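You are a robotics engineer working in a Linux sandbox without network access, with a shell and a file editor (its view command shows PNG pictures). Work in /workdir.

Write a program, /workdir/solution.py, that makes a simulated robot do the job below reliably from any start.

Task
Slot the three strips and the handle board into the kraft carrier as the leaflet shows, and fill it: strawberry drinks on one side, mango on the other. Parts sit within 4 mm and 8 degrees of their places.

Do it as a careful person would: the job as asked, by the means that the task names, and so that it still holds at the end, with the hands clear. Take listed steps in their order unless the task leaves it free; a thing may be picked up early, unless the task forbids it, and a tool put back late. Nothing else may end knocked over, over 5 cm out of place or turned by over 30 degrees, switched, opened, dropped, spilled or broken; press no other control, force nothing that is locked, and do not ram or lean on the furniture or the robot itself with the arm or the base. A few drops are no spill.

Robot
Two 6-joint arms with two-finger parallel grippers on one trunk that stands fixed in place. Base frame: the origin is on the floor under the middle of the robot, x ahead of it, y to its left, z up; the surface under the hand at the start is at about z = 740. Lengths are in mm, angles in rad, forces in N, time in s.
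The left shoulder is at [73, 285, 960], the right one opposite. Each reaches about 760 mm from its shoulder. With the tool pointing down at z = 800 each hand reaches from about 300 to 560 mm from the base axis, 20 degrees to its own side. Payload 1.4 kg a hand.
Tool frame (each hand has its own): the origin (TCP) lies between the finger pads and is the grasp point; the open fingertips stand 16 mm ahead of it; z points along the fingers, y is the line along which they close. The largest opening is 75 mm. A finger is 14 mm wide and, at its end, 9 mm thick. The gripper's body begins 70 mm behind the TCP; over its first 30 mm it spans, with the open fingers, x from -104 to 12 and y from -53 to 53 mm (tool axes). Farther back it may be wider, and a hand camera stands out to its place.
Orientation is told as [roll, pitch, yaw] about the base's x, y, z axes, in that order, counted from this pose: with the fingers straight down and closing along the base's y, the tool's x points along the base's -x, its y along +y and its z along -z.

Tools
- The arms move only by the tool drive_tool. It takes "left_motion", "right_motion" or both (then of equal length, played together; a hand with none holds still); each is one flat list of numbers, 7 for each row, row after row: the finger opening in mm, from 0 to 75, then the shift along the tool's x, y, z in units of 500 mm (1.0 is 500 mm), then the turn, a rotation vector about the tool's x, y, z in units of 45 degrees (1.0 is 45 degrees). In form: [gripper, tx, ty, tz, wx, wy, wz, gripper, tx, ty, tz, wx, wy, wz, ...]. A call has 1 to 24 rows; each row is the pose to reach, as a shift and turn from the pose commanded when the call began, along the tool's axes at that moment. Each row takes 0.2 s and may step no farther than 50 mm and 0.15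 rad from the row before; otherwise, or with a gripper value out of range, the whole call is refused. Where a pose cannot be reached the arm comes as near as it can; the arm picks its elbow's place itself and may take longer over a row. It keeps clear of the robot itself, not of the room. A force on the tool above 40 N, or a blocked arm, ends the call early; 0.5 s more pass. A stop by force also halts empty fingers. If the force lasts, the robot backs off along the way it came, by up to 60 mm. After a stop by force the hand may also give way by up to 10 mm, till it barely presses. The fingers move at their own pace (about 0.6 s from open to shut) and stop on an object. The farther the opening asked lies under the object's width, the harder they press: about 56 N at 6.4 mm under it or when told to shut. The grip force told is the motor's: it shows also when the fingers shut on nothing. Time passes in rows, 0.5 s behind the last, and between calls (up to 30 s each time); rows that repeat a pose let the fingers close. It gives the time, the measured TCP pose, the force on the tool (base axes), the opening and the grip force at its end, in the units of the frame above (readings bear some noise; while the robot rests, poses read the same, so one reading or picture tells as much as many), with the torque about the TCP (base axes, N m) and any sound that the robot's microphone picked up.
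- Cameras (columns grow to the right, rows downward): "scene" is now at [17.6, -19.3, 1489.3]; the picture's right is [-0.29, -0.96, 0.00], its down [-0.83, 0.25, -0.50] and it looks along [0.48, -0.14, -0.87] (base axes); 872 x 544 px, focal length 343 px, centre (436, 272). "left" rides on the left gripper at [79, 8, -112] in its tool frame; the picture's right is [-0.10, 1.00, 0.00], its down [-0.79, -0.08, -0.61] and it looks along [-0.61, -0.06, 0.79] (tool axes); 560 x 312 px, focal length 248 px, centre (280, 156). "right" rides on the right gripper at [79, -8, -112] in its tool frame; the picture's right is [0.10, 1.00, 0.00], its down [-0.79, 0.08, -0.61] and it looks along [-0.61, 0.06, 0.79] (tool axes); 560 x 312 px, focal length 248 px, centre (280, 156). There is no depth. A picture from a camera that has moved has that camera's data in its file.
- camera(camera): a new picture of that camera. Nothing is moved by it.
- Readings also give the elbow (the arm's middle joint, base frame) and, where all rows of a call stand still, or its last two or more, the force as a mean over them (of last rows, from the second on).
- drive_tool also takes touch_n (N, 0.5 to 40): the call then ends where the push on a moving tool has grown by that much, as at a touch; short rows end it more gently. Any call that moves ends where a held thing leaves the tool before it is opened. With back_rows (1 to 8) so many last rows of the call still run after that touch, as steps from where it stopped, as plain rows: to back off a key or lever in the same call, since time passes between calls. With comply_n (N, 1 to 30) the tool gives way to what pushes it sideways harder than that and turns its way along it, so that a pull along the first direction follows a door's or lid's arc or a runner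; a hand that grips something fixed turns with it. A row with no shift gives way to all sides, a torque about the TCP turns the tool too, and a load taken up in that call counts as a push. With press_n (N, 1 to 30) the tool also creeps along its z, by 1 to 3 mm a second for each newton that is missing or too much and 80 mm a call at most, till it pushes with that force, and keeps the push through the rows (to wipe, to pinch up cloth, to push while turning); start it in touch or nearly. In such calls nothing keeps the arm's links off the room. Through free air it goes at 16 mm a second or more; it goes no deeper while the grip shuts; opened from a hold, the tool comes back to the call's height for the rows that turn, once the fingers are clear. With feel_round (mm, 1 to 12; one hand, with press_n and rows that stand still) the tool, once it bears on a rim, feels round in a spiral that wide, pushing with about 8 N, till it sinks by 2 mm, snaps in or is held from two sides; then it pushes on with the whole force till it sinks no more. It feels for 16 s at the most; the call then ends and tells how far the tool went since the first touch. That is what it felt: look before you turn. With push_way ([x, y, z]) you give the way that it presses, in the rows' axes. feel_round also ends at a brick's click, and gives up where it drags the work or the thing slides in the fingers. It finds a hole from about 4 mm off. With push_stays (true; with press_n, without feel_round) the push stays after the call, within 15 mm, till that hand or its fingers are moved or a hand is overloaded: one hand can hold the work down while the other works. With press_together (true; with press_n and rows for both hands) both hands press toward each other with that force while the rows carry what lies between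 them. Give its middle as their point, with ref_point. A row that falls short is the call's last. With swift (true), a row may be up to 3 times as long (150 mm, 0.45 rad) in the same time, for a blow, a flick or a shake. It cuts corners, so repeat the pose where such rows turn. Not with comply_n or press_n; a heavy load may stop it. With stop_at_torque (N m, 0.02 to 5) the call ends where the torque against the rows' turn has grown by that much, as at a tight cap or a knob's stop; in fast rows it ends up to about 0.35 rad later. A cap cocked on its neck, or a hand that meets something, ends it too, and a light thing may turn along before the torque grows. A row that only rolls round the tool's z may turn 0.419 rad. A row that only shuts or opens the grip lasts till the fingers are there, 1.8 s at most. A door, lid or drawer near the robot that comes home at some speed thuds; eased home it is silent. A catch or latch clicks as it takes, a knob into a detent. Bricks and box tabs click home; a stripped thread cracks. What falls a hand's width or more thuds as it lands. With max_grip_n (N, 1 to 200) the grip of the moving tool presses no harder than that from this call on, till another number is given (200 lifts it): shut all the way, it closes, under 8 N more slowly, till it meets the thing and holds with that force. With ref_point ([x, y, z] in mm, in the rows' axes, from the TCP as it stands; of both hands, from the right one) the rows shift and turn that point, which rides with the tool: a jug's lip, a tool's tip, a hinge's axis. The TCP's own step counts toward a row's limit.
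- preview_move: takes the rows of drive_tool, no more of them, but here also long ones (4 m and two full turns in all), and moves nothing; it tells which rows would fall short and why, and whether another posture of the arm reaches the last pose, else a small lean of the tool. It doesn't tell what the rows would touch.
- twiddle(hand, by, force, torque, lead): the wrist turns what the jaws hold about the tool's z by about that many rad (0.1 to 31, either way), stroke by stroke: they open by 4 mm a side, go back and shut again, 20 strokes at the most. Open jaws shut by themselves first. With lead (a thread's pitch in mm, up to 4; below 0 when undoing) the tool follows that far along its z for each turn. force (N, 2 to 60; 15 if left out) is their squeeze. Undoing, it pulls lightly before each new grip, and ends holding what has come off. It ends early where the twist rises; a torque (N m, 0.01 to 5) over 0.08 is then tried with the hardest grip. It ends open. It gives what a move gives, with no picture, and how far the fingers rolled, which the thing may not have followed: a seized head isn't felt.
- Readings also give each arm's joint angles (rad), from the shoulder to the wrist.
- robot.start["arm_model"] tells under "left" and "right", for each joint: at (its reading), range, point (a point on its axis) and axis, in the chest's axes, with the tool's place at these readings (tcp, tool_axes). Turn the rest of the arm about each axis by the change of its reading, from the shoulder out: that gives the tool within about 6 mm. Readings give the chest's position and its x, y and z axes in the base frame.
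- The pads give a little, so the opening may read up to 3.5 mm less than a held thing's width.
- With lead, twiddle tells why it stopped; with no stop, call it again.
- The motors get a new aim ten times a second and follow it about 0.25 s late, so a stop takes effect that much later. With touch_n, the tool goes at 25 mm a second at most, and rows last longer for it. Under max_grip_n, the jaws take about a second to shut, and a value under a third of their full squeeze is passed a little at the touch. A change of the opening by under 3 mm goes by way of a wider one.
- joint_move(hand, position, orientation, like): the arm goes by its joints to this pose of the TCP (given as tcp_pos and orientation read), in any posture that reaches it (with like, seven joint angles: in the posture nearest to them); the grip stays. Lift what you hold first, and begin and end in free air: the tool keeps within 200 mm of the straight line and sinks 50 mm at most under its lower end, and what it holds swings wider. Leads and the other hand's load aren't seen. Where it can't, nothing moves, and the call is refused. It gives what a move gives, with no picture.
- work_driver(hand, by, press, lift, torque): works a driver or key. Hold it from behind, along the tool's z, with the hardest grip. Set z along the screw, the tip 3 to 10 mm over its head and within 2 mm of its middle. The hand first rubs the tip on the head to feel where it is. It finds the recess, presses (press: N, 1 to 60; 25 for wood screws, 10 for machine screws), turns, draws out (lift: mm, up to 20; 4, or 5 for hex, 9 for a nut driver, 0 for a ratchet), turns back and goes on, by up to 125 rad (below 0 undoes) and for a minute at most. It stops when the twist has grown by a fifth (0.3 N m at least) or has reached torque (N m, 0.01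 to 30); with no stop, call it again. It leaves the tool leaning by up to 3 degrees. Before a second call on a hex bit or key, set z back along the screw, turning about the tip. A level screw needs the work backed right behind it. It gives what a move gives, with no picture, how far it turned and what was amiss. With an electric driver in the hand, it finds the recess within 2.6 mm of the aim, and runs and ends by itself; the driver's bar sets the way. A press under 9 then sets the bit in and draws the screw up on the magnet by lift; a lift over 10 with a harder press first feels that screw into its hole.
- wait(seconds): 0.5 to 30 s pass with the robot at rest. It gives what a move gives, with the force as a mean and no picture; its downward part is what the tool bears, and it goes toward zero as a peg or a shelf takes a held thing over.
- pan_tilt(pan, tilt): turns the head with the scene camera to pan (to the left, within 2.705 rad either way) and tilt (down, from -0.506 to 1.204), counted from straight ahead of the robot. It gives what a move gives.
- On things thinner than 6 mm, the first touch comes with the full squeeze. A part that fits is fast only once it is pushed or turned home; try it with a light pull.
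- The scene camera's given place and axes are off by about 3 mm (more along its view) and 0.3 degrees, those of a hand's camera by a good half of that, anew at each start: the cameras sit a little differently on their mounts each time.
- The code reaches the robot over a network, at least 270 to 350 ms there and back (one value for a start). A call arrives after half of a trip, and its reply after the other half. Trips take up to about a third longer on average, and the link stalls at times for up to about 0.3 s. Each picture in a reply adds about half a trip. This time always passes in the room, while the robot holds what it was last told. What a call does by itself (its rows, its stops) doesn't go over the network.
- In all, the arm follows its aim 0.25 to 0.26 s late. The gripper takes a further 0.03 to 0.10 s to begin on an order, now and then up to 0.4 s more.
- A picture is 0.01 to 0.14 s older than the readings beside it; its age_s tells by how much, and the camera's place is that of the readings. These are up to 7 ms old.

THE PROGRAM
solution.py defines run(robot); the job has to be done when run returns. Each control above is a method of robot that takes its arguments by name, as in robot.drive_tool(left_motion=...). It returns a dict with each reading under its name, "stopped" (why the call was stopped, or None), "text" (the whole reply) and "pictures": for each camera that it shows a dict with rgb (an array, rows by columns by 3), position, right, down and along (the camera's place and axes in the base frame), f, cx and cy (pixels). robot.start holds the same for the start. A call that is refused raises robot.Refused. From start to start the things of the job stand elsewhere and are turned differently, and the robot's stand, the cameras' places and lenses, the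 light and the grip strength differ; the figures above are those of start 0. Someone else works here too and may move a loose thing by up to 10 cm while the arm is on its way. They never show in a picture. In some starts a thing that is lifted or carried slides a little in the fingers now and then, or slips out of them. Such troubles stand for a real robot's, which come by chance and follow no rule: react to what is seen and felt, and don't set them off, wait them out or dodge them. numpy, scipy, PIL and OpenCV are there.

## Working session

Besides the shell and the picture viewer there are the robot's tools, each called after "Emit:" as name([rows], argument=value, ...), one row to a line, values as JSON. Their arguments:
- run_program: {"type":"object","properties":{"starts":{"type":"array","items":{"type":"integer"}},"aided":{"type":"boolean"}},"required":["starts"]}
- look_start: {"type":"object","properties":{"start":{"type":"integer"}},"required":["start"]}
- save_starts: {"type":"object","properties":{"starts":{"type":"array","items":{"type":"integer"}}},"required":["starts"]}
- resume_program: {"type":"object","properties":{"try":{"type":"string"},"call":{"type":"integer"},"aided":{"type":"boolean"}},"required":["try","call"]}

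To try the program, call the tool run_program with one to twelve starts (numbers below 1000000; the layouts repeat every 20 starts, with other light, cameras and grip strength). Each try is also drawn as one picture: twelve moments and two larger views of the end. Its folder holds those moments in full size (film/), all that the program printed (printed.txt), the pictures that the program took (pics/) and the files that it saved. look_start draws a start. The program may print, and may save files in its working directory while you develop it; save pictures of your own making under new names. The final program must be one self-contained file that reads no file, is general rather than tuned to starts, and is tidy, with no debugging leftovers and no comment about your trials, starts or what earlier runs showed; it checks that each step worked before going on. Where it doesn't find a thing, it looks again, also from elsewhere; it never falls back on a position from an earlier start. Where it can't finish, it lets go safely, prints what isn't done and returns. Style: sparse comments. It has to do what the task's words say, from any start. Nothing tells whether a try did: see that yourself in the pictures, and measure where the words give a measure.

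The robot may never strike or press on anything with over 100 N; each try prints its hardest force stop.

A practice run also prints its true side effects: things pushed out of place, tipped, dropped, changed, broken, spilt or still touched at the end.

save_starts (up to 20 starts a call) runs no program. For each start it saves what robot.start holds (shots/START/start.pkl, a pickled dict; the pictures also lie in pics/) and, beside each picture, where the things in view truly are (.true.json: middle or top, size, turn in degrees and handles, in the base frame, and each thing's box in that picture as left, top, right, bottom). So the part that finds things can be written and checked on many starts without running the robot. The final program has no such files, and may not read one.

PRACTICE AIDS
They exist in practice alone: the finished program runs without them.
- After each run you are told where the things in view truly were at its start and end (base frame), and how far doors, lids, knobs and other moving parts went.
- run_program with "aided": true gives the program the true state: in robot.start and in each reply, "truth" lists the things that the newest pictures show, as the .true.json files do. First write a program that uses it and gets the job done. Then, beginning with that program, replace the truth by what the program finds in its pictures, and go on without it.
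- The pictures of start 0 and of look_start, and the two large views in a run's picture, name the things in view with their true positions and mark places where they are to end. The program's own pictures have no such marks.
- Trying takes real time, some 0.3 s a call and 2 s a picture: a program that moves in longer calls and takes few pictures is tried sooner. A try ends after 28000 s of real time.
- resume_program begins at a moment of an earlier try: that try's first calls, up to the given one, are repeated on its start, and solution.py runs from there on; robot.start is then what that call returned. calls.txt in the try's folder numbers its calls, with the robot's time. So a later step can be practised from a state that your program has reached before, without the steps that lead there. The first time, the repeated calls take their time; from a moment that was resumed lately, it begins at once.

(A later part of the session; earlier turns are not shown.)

View /workdir/tmp/sheet0.png

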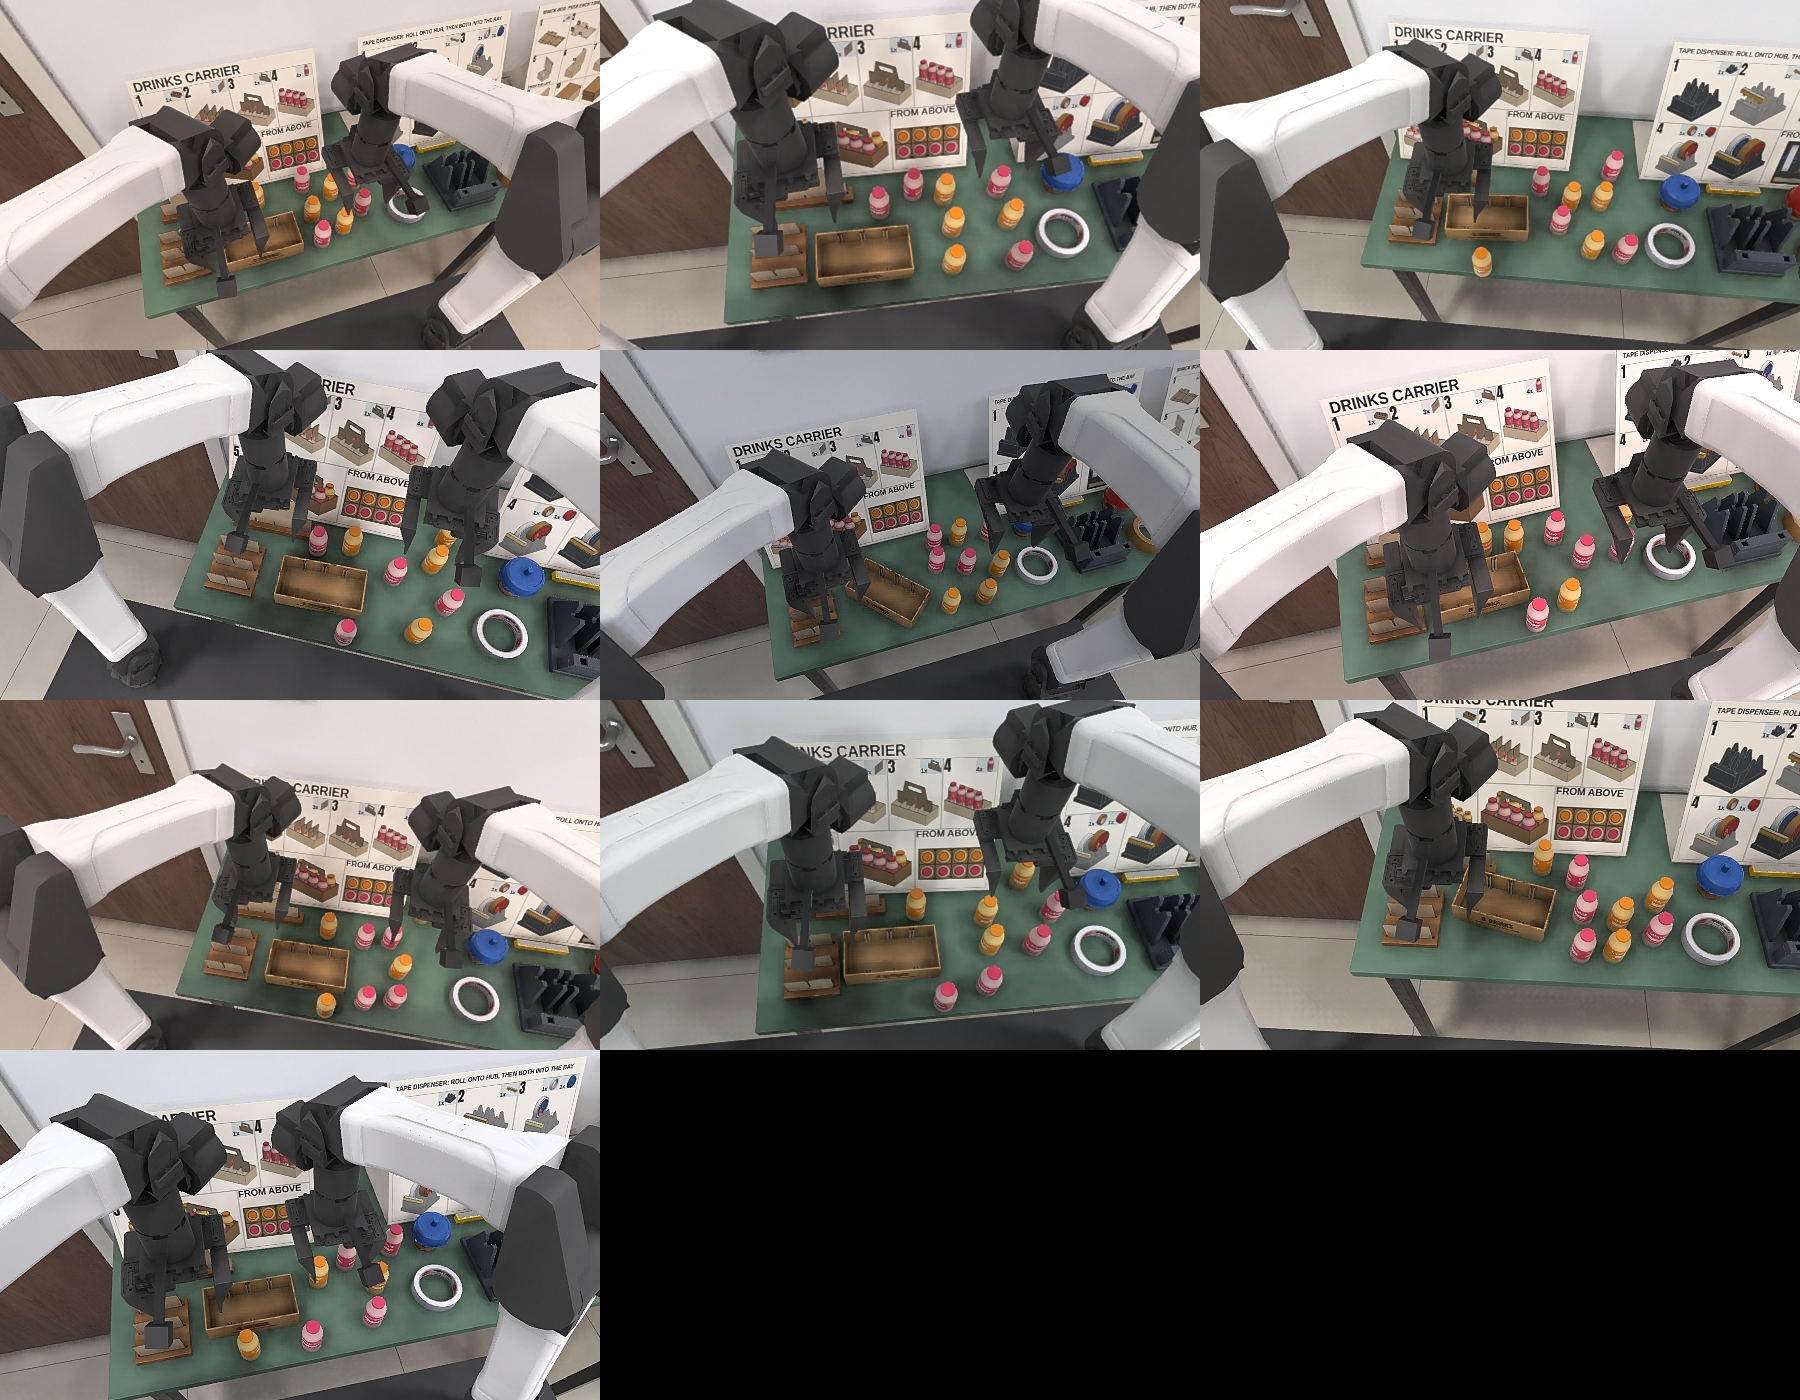

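View /workdir/tmp/sheet1.png

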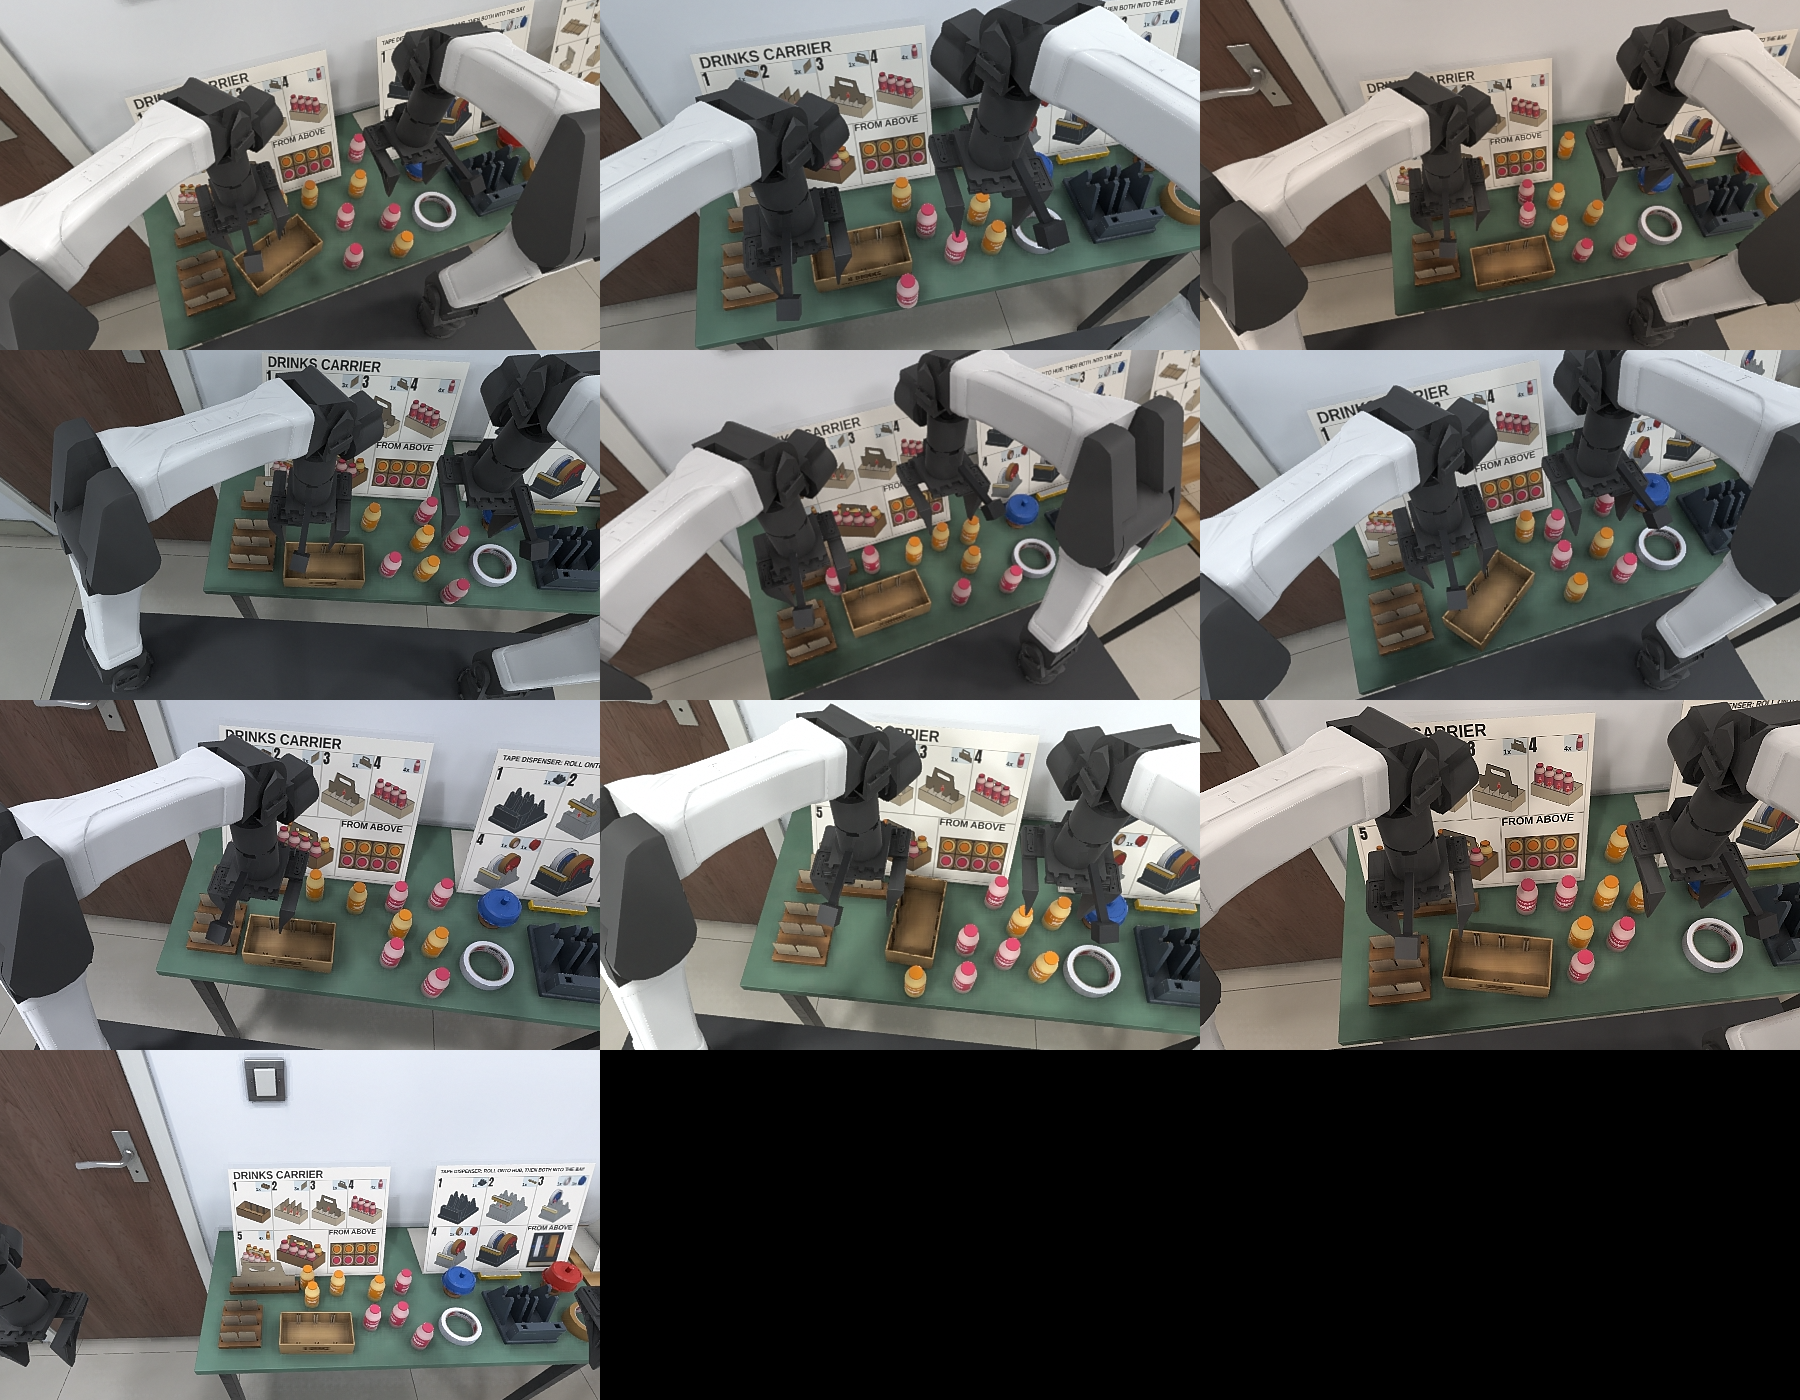

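```bash
cd /workdir; grep -A18 "===== 19" tmp/all.txt; python3 -c "
from PIL import Image
im=Image.open('shots/19/pics/000_scene.png').crop((330,150,590,420)).resize((1300,1350),Image.LANCZOS); im.save('tmp/a.png')
"; grep "drink " tmp/all.txt | awk '{print $3,$4}' | tr -d '[,' | sort -n | sed -n '1,5p;150,170p';  grep "drink " tmp/all.txt | awk '{print $4,$3}' | tr -d '[,' | sort -n | sed -n '1,5p;145,170p'; grep "drink " tmp/all.txt | awk '{print $6,$7,$8}' | sort | uniq -c
```

```text
===== 19 [285.0, 424.6, 963.7] [232.2, -496.4, 1022.5] [-0.03, 0.899] 330.9 247.7 [-0.1, 0.1, 960.3]
   kraft drinks carrier [430.0, -55.0, 765.0] [178.0, 91.0, 50.0] -92.0 0
   cross strip [420.0, 135.0, 771.0] [84.0, 3.0, 54.0] -90.0 0
   cross strip [465.0, 135.0, 771.0] [84.0, 3.0, 54.0] -90.0 0
   cross strip [510.0, 135.0, 771.0] [84.0, 3.0, 54.0] -90.0 0
   handle board [587.0, 80.0, 798.0] [170.0, 3.0, 108.0] -90.0 2
   strawberry drink [459.0, -197.0, 782.0] [38.0, 38.0, 84.0] -168.0 0
   strawberry drink [466.0, -267.0, 782.0] [38.0, 38.0, 84.0] -100.0 0
   strawberry drink [405.0, -311.0, 782.0] [38.0, 38.0, 84.0] 107.0 0
   strawberry drink [567.0, -299.0, 782.0] [38.0, 38.0, 84.0] -126.0 0
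   mango drink [549.0, -224.0, 782.0] [38.0, 38.0, 84.0] -118.0 0
   mango drink [569.0, -121.0, 782.0] [38.0, 38.0, 84.0] 133.0 0
   mango drink [589.0, -40.0, 782.0] [38.0, 38.0, 84.0] -87.0 0
   mango drink [534.0, -50.0, 782.0] [38.0, 38.0, 84.0] 179.0 0
   double-sided tape roll [445.0, -425.0, 752.0] [98.0, 98.0, 24.0] -90.0 0
   tape dispenser [474.0, -590.0, 785.0] [132.0, 160.0, 90.0] -90.0 0
   narrow hub [565.0, -450.0, 793.0] [85.0, 85.0, 56.0] -90.0 0
220.0 -23.0
220.0 -3.0
223.0 -109.0
234.0 -347.0
245.0 -193.0
534.0 -50.0
536.0 -233.0
544.0 -60.0
549.0 -224.0
560.0 -304.0
567.0 -299.0
569.0 -121.0
577.0 -206.0
589.0 -40.0
597.0 -237.0
599.0 -274.0
-410.0 502.0
-400.0 427.0
-395.0 467.0
-382.0 254.0
-378.0 428.0
-54.0 503.0
-50.0 534.0
-40.0 589.0
-39.0 520.0
-23.0 220.0
-19.0 392.0
-10.0 394.0
-3.0 220.0
0.0 420.0
7.0 280.0
17.0 410.0
23.0 290.0
39.0 524.0
70.0 495.0
72.0 402.0
73.0 311.0
    160 [38.0, 38.0, 84.0]
```

View /workdir/tmp/a.png

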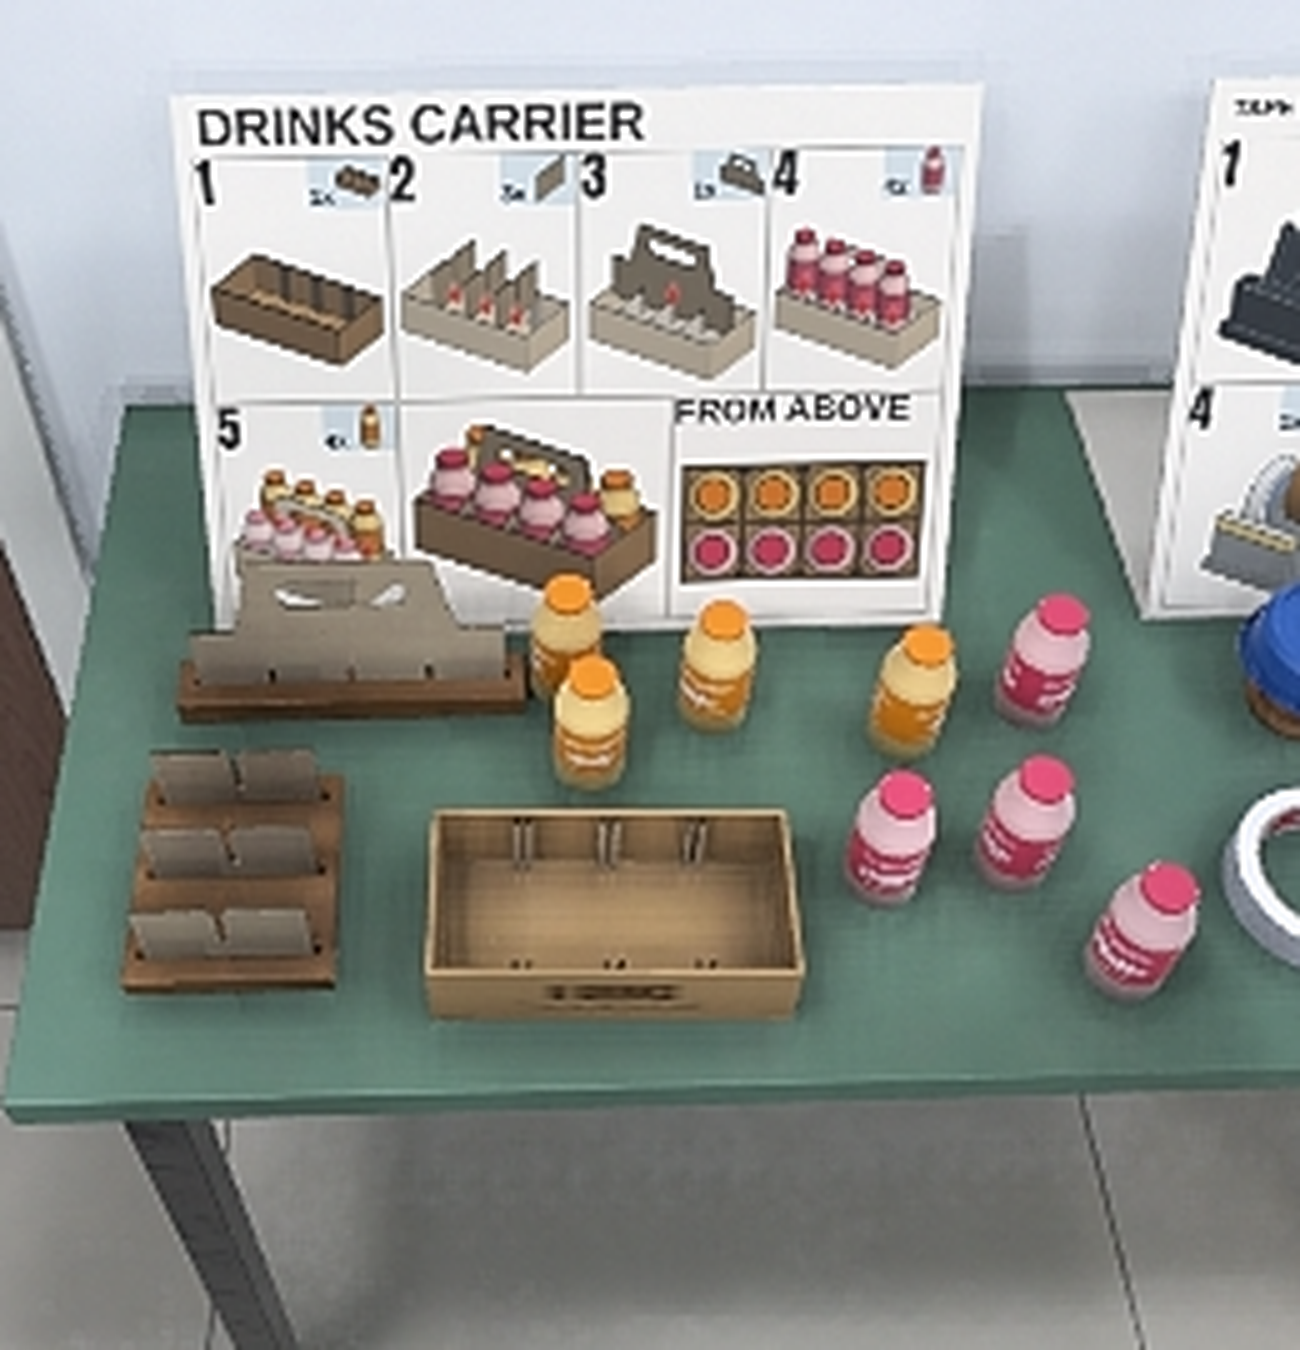

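Emit:
look_start(start=19)

```text
time: 0.0
left_tcp_pos: [285.0, 424.6, 963.7]
left_orientation: [0.012, 0.009, 0.005]
left_wrist_force: [-0.2, 0.3, 0.8]
left_moment: [0.01, -0.02, -0.02]
left_gripper_width: 75.3
left_gripper_force: 0.0
left_joint angles: [-0.426, 0.099, 0.0, 1.787, 1.258, 1.585, -0.421]
left_elbow: [102.1, 321.1, 1223.0]
right_tcp_pos: [232.2, -496.4, 1022.5]
right_orientation: [-0.016, 0.0, -0.007]
right_wrist_force: [0.5, 0.1, 1.1]
right_moment: [0.01, 0.0, -0.05]
right_gripper_width: 74.9
right_gripper_force: 0.0
right_joint angles: [-0.731, 0.079, 0.0, 1.574, 1.478, 1.583, -0.724]
right_elbow: [88.6, -329.5, 1223.2]
chest position: [-0.1, 0.1, 960.3]
chest axes: [[1.0, 0.0, 0.0], [0.0, 1.0, 0.0], [0.0, 0.0, 1.0]]
head pan, tilt: [-0.03, 0.899]
pictures: runs/002_start19/pics/000_scene.png, runs/002_start19/pics/000_right.png, runs/002_start19/pics/000_left.png
```

View /workdir/runs/002_start19/pics/000_scene.png

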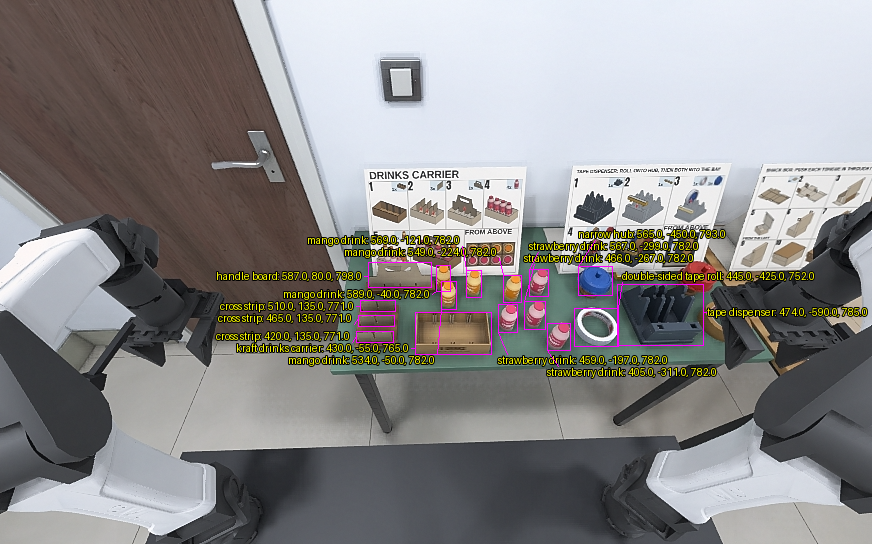

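View /workdir/runs/002_start19/pics/000_left.png

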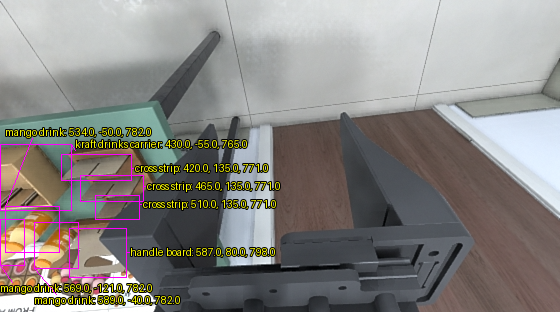

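```bash
mkdir -p /workdir/dev; cd /workdir/dev; cat > base.py <<'EOF'
import pickle, time
import numpy as np
import cv2
from scipy.spatial.transform import Rotation as Rot

R0 = np.diag([-1.0, 1.0, -1.0])
LOG = []

def rpy(r, p, y):
    return Rot.from_euler('xyz', [r, p, y]).as_matrix() @ R0

def rv(R):
    return Rot.from_matrix(R).as_rotvec()

def rm(v):
    return Rot.from_rotvec(v).as_matrix()

class Rig:
    def __init__(s, robot):
        s.r = robot
        s.last = robot.start
        s.grip = {h: robot.start[h + '_gripper_width'] for h in ('left', 'right')}
        s.grip = {h: min(75, g) for h, g in s.grip.items()}
        LOG.append(('start', {}, robot.start))
    def call(s, name, **k):
        o = getattr(s.r, name)(**k)
        LOG.append((name, k, o))
        if 'left_tcp_pos' in o:
            s.last = o
        return o
    def pose(s, h):
        return np.array(s.last[h + '_tcp_pos'], float), rpy(*s.last[h + '_orientation'])
    def shift(s, h, dp, dw=(0, 0, 0), grip=None, step=30, hold=0, **k):
        p, R = s.pose(h)
        if grip is not None: s.grip[h] = grip
        t = R.T @ np.array(dp, float); w = R.T @ np.array(dw, float)
        n = int(max(1, np.ceil(np.linalg.norm(t) / step), np.ceil(np.linalg.norm(w) / 0.13)))
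        rows = []
        for i in list(range(1, n + 1)) + [n] * hold:
            rows += [float(s.grip[h])] + list(t * i / n / 500) + list(w * i / n / (np.pi / 4))
        return s.call('drive_tool', **{h + '_motion': [float(x) for x in rows]}, **k)
    def go(s, h, p, R, **k):
        p0, Rc = s.pose(h)
        return s.shift(h, np.array(p) - p0, rv(R @ Rc.T), **k)
    def save(s):
        pickle.dump(LOG, open('log.pkl', 'wb'))
EOF
cat > e1.py <<'EOF'
def run(robot):
    g = Rig(robot)
    T = robot.start['truth']
    print(T if not isinstance(T, dict) else T.keys())
    def rep(tag, h='left'):
        o = g.last
        print(tag, o['time'], o[h + '_tcp_pos'], o[h + '_orientation'], o[h + '_wrist_force'], o['stopped'], list(o['pictures'].keys()))
    o = g.go('left', [420, 135, 930], rpy(0, 0, 0)); rep('a'); print(o['text'])
    o = g.call('camera', camera='left'); print(o['text']); print(o.keys())
    g.go('left', [420, 135, 840], rpy(0, 0, 0)); rep('b')
    g.call('camera', camera='left')
    g.go('left', [420, 135, 840], rpy(0, 0, 0), grip=0, hold=3); rep('c')
    g.call('camera', camera='left')
    g.call('camera', camera='scene')
    g.go('left', [400, 135, 880], rpy(0, 0, 0), grip=30); rep('c')
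    g.go('left', [430, -55, 880], rpy(0, 0, 0), grip=75); rep('d')
    g.call('camera', camera='left')
    g.go('left', [430, -55, 830], rpy(0, 0, 0), grip=75); rep('d')
    g.call('camera', camera='left')
    g.go('left', [430, -55, 900], rpy(0, 0, 0), grip=75); rep('d')
    g.go('left', [430, -55, 900], rpy(0, 0, -1.57), grip=75); rep('e')
    g.call('camera', camera='left')
    g.call('camera', camera='scene')
    g.go('left', [430, -55, 900], rpy(0, 0, 0), grip=75); rep('d')
    g.go('left', [430, -55, 900], rpy(0, 0, 1.57), grip=75); rep('e')
    g.call('camera', camera='left')
    g.call('camera', camera='scene')
    g.save()
EOF
cat base.py e1.py > ../solution.py
```

```text
(no output)
```

Emit:
run_program(starts=[19], aided=true)

```text
start 19: the program ran to its end; ended at 23 s after 20 calls; force stops 0; side effects: none; picture: runs/003_start19/film.png
truly, at the start (base frame, mm): kraft drinks carrier middle [430.0, -55.0, 765.0], turned -92.0 degrees; cross strip middle [420.0, 135.0, 771.0], turned -90.0 degrees; cross strip middle [465.0, 135.0, 771.0], turned -90.0 degrees; cross strip middle [510.0, 135.0, 771.0], turned -90.0 degrees; handle board middle [587.0, 80.0, 798.0], turned -90.0 degrees; strawberry drink middle [459.0, -197.0, 782.0], turned -168.0 degrees; strawberry drink middle [466.0, -267.0, 782.0], turned -100.0 degrees; strawberry drink middle [405.0, -311.0, 782.0], turned 107.0 degrees; strawberry drink middle [567.0, -299.0, 782.0], turned -126.0 degrees; mango drink middle [549.0, -224.0, 782.0], turned -118.0 degrees; mango drink middle [569.0, -121.0, 782.0], turned 133.0 degrees; mango drink middle [589.0, -40.0, 782.0], turned -87.0 degrees; mango drink middle [534.0, -50.0, 782.0], turned 179.0 degrees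; double-sided tape roll middle [445.0, -425.0, 752.0], turned -90.0 degrees; tape dispenser middle [474.0, -590.0, 785.0], turned -90.0 degrees; narrow hub middle [565.0, -450.0, 793.0], turned -90.0 degrees
truly, at the end (base frame, mm): kraft drinks carrier middle [430.0, -55.0, 765.0], turned -92.0 degrees; cross strip middle [420.0, 135.0, 771.0], turned -90.0 degrees; cross strip middle [465.0, 135.0, 771.0], turned -90.0 degrees; cross strip middle [510.0, 135.0, 771.0], turned -90.0 degrees; handle board middle [587.0, 80.0, 798.0], turned -90.0 degrees; strawberry drink middle [459.0, -197.0, 782.0], turned -168.0 degrees; strawberry drink middle [466.0, -267.0, 782.0], turned -100.0 degrees; strawberry drink middle [405.0, -311.0, 782.0], turned 107.0 degrees; strawberry drink middle [567.0, -299.0, 782.0], turned -126.0 degrees; mango drink middle [549.0, -224.0, 782.0], turned -118.0 degrees; mango drink middle [569.0, -121.0, 782.0], turned 133.0 degrees; mango drink middle [589.0, -40.0, 782.0], turned -87.0 degrees; mango drink middle [534.0, -50.0, 782.0], turned 179.0 degrees; leaflet middle [721.0, -50.0, 873.0], turned -90.0 degrees; double-sided tape roll middle [445.0, -425.0, 752.0], turned -90.0 degrees; tape dispenser middle [474.0, -590.0, 785.0], turned -90.0 degrees
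ink', 'centre': [569.0, -121.0, 782.0], 'size': [38.0, 38.0, 84.0], 'yaw': 133.0, 'tilt': 0, 'foot_top_z': [740.0, 824.0]}, {'name': 'mango drink', 'centre': [589.0, -40.0, 782.0], 'size': [38.0, 38.0, 84.0], 'yaw': -87.0, 'tilt': 0, 'foot_top_z': [740.0, 824.0]}, {'name': 'mango drink', 'centre': [534.0, -50.0, 782.0], 'size': [38.0, 38.0, 84.0], 'yaw': 179.0, 'tilt': 0, 'foot_top_z': [740.0, 824.0]}, {'name': 'double-sided tape roll', 'centre': [445.0, -425.0, 752.0], 'size': [98.0, 98.0, 24.0], 'yaw': -90.0, 'tilt': 0, 'foot_top_z': [740.0, 764.0]}, {'name': 'tape dispenser', 'centre': [474.0, -590.0, 785.0], 'size': [132.0, 160.0, 90.0], 'yaw': -90.0, 'tilt': 0, 'foot_top_z': [740.0, 830.0]}, {'name': 'narrow hub', 'centre': [565.0, -450.0, 793.0], 'size': [85.0, 85.0, 56.0], 'yaw': -90.0, 'tilt': 0, 'foot_top_z': [765.0, 821.0]}]
a 3.0 [420.1, 136.2, 930.4] [-0.002, -0.009, -0.005] [-3.1, 1.4, -0.6] None []
time: 3.0
left_tcp_pos: [420.1, 136.2, 930.4]
left_orientation: [-0.002, -0.009, -0.005]
left_wrist_force: [-3.1, 1.4, -0.6]
left_moment: [-0.02, -0.01, -0.02]
left_gripper_width: 75.3
left_gripper_force: 0.0
left_joint angles: [0.386, 0.66, 0.0, 1.141, 1.33, 1.573, 0.382]
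left_elbow: [226.2, 232.9, 1168.0]
right_tcp_pos: [232.2, -496.4, 1022.6]
right_orientation: [-0.016, 0.0, -0.007]
right_wrist_force: [-0.8, -0.4, -0.5]
right_moment: [0.03, 0.02, -0.04]
right_gripper_width: 74.9
right_gripper_force: 0.0
right_joint angles: [-0.731, 0.079, 0.0, 1.574, 1.478, 1.583, -0.724]
right_elbow: [88.6, -329.5, 1223.2]
left joints allow a turn about the tool's z of: [2.443, -1.571]
chest position: [-0.1, 0.1, 960.3]
chest axes: [[1.0, 0.0, 0.0], [0.0, 1.0, 0.0], [0.0, 0.0, 1.0]]
head pan, tilt: [-0.03, 0.899]
taken
dict_keys(['stopped', 'text', 'taken', 'truth', 'pictures'])
b 5.3 [420.0, 134.3, 846.2] [-0.003, -0.005, 0.006] [-1.4, 0.9, 0.7] None []
c 7.6 [419.8, 133.9, 837.7] [0.002, 0.003, 0.003] [0.0, 0.6, 0.5] None []
c 10.1 [402.1, 135.7, 871.7] [0.004, 0.009, -0.005] [1.6, -1.4, -0.8] None []
d 12.2 [421.3, -7.8, 885.6] [-0.011, -0.009, -0.007] [-1.9, 2.4, -0.3] None []
d 13.8 [421.6, -13.5, 876.2] [-0.01, -0.007, -0.002] [-1.1, 0.6, -0.7] None []
d 15.5 [421.6, -14.6, 875.1] [-0.01, -0.007, 0.0] [-1.3, 2.1, 0.6] None []
e 16.6 [420.5, -15.6, 871.4] [-0.011, -0.009, -0.045] [0.8, -0.4, 0.1] None []
d 18.8 [420.3, -15.6, 871.2] [-0.011, -0.007, -0.045] [0.9, 0.1, 0.1] None []
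e 22.1 [427.4, -50.1, 890.2] [0.012, -0.005, 1.363] [0.4, 0.2, 0.4] None []
```

```bash
cd /workdir; ls -R runs/003_start19 | head -80; cat runs/003_start19/calls.txt
```

```text
runs/003_start19:
calls.txt
film
film.png
log.pkl
pics
printed.txt
solution.py

runs/003_start19/film:
00_0s.png
01_6s.png
02_6s.png
03_9s.png
04_9s.png
05_14s.png
06_14s.png
07_18s.png
08_18s.png
09_23s.png
10_23s.png
11_23s.png

runs/003_start19/pics:
000_left.json
000_left.png
000_right.json
000_right.png
000_scene.json
000_scene.png
002_left.json
002_left.png
005_left.json
005_left.png
007_left.json
007_left.png
008_scene.json
008_scene.png
011_left.json
011_left.png
014_left.json
014_left.png
017_left.json
017_left.png
018_scene.json
018_scene.png
021_left.json
021_left.png
022_scene.json
022_scene.png
1 3.0 s drive_tool
2 3.4 s camera
3 5.3 s drive_tool
4 5.7 s camera
5 7.6 s drive_tool
6 8.0 s camera
7 8.6 s camera
8 10.1 s drive_tool
9 12.2 s drive_tool
10 12.6 s camera
11 13.8 s drive_tool
12 14.2 s camera
13 15.5 s drive_tool
14 16.6 s drive_tool
15 17.0 s camera
16 17.6 s camera
17 18.8 s drive_tool
18 22.1 s drive_tool
19 22.4 s camera
20 23.0 s camera
```

View /workdir/runs/003_start19/film.png

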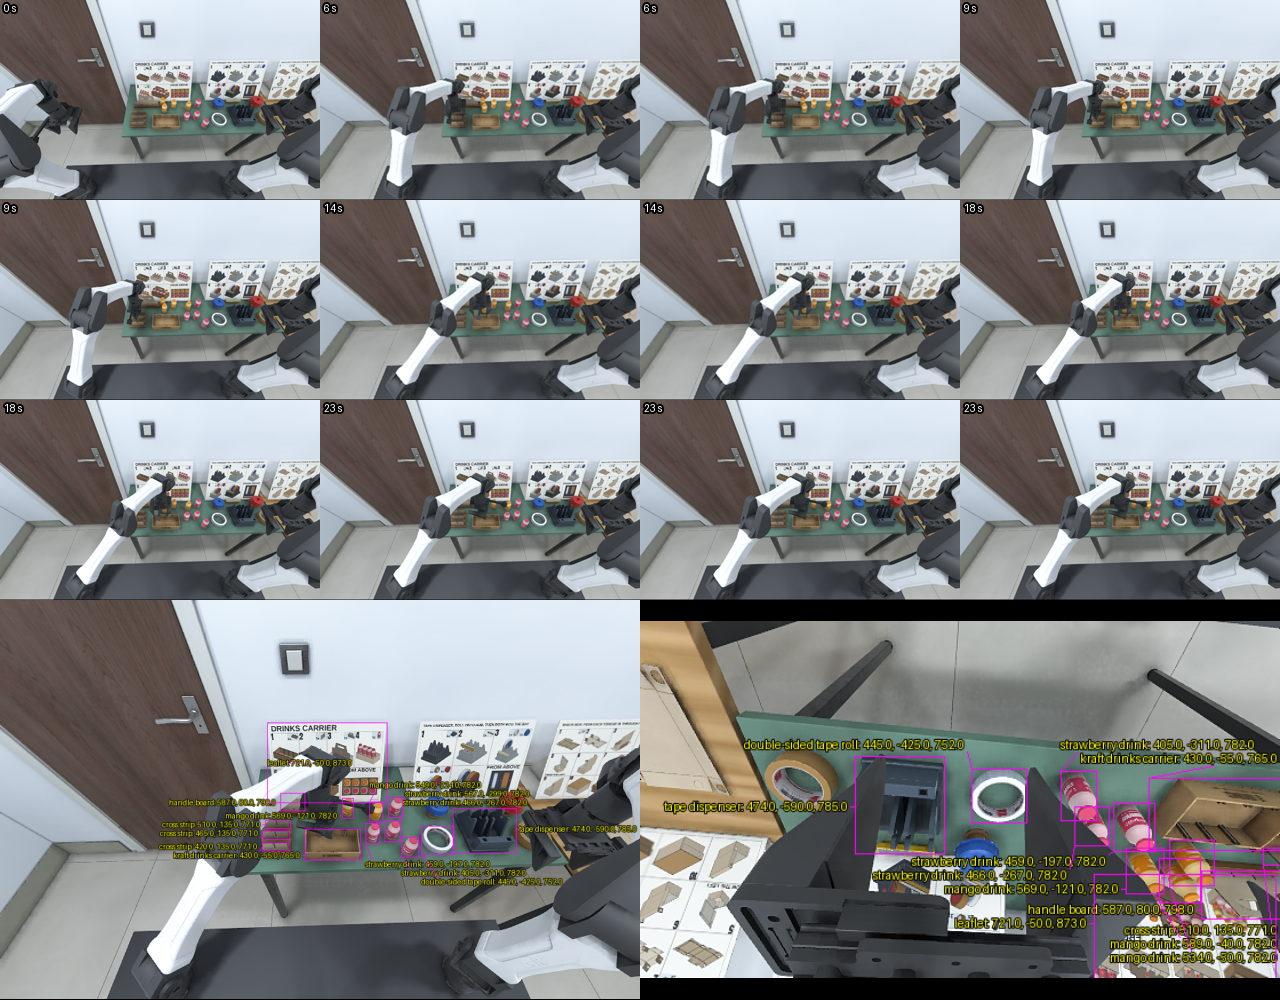

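```bash
cd /workdir; cat > dev/mont.py <<'EOF'
import sys
from PIL import Image
def mont(files, out, cols=2, scale=1.6, crop=None):
    ims=[Image.open(f).convert('RGB') if isinstance(f,str) else Image.fromarray(f) for f in files]
    if crop: ims=[i.crop(crop) for i in ims]
    ims=[i.resize((int(i.width*scale),int(i.height*scale)),Image.BICUBIC) for i in ims]
    w=max(i.width for i in ims);h=max(i.height for i in ims)
    W=Image.new('RGB',(w*cols,h*((len(ims)+cols-1)//cols)))
    for j,i in enumerate(ims): W.paste(i,((j%cols)*w,(j//cols)*h))
    W.save(out)
if __name__=='__main__':
    mont(sys.argv[4:],sys.argv[1],int(sys.argv[2]),float(sys.argv[3]))
EOF
P=runs/003_start19/pics; python3 dev/mont.py tmp/a.png 2 1.7 $P/002_left.png $P/005_left.png $P/007_left.png $P/011_left.png $P/014_left.png $P/021_left.png
```

```text
(no output)
```

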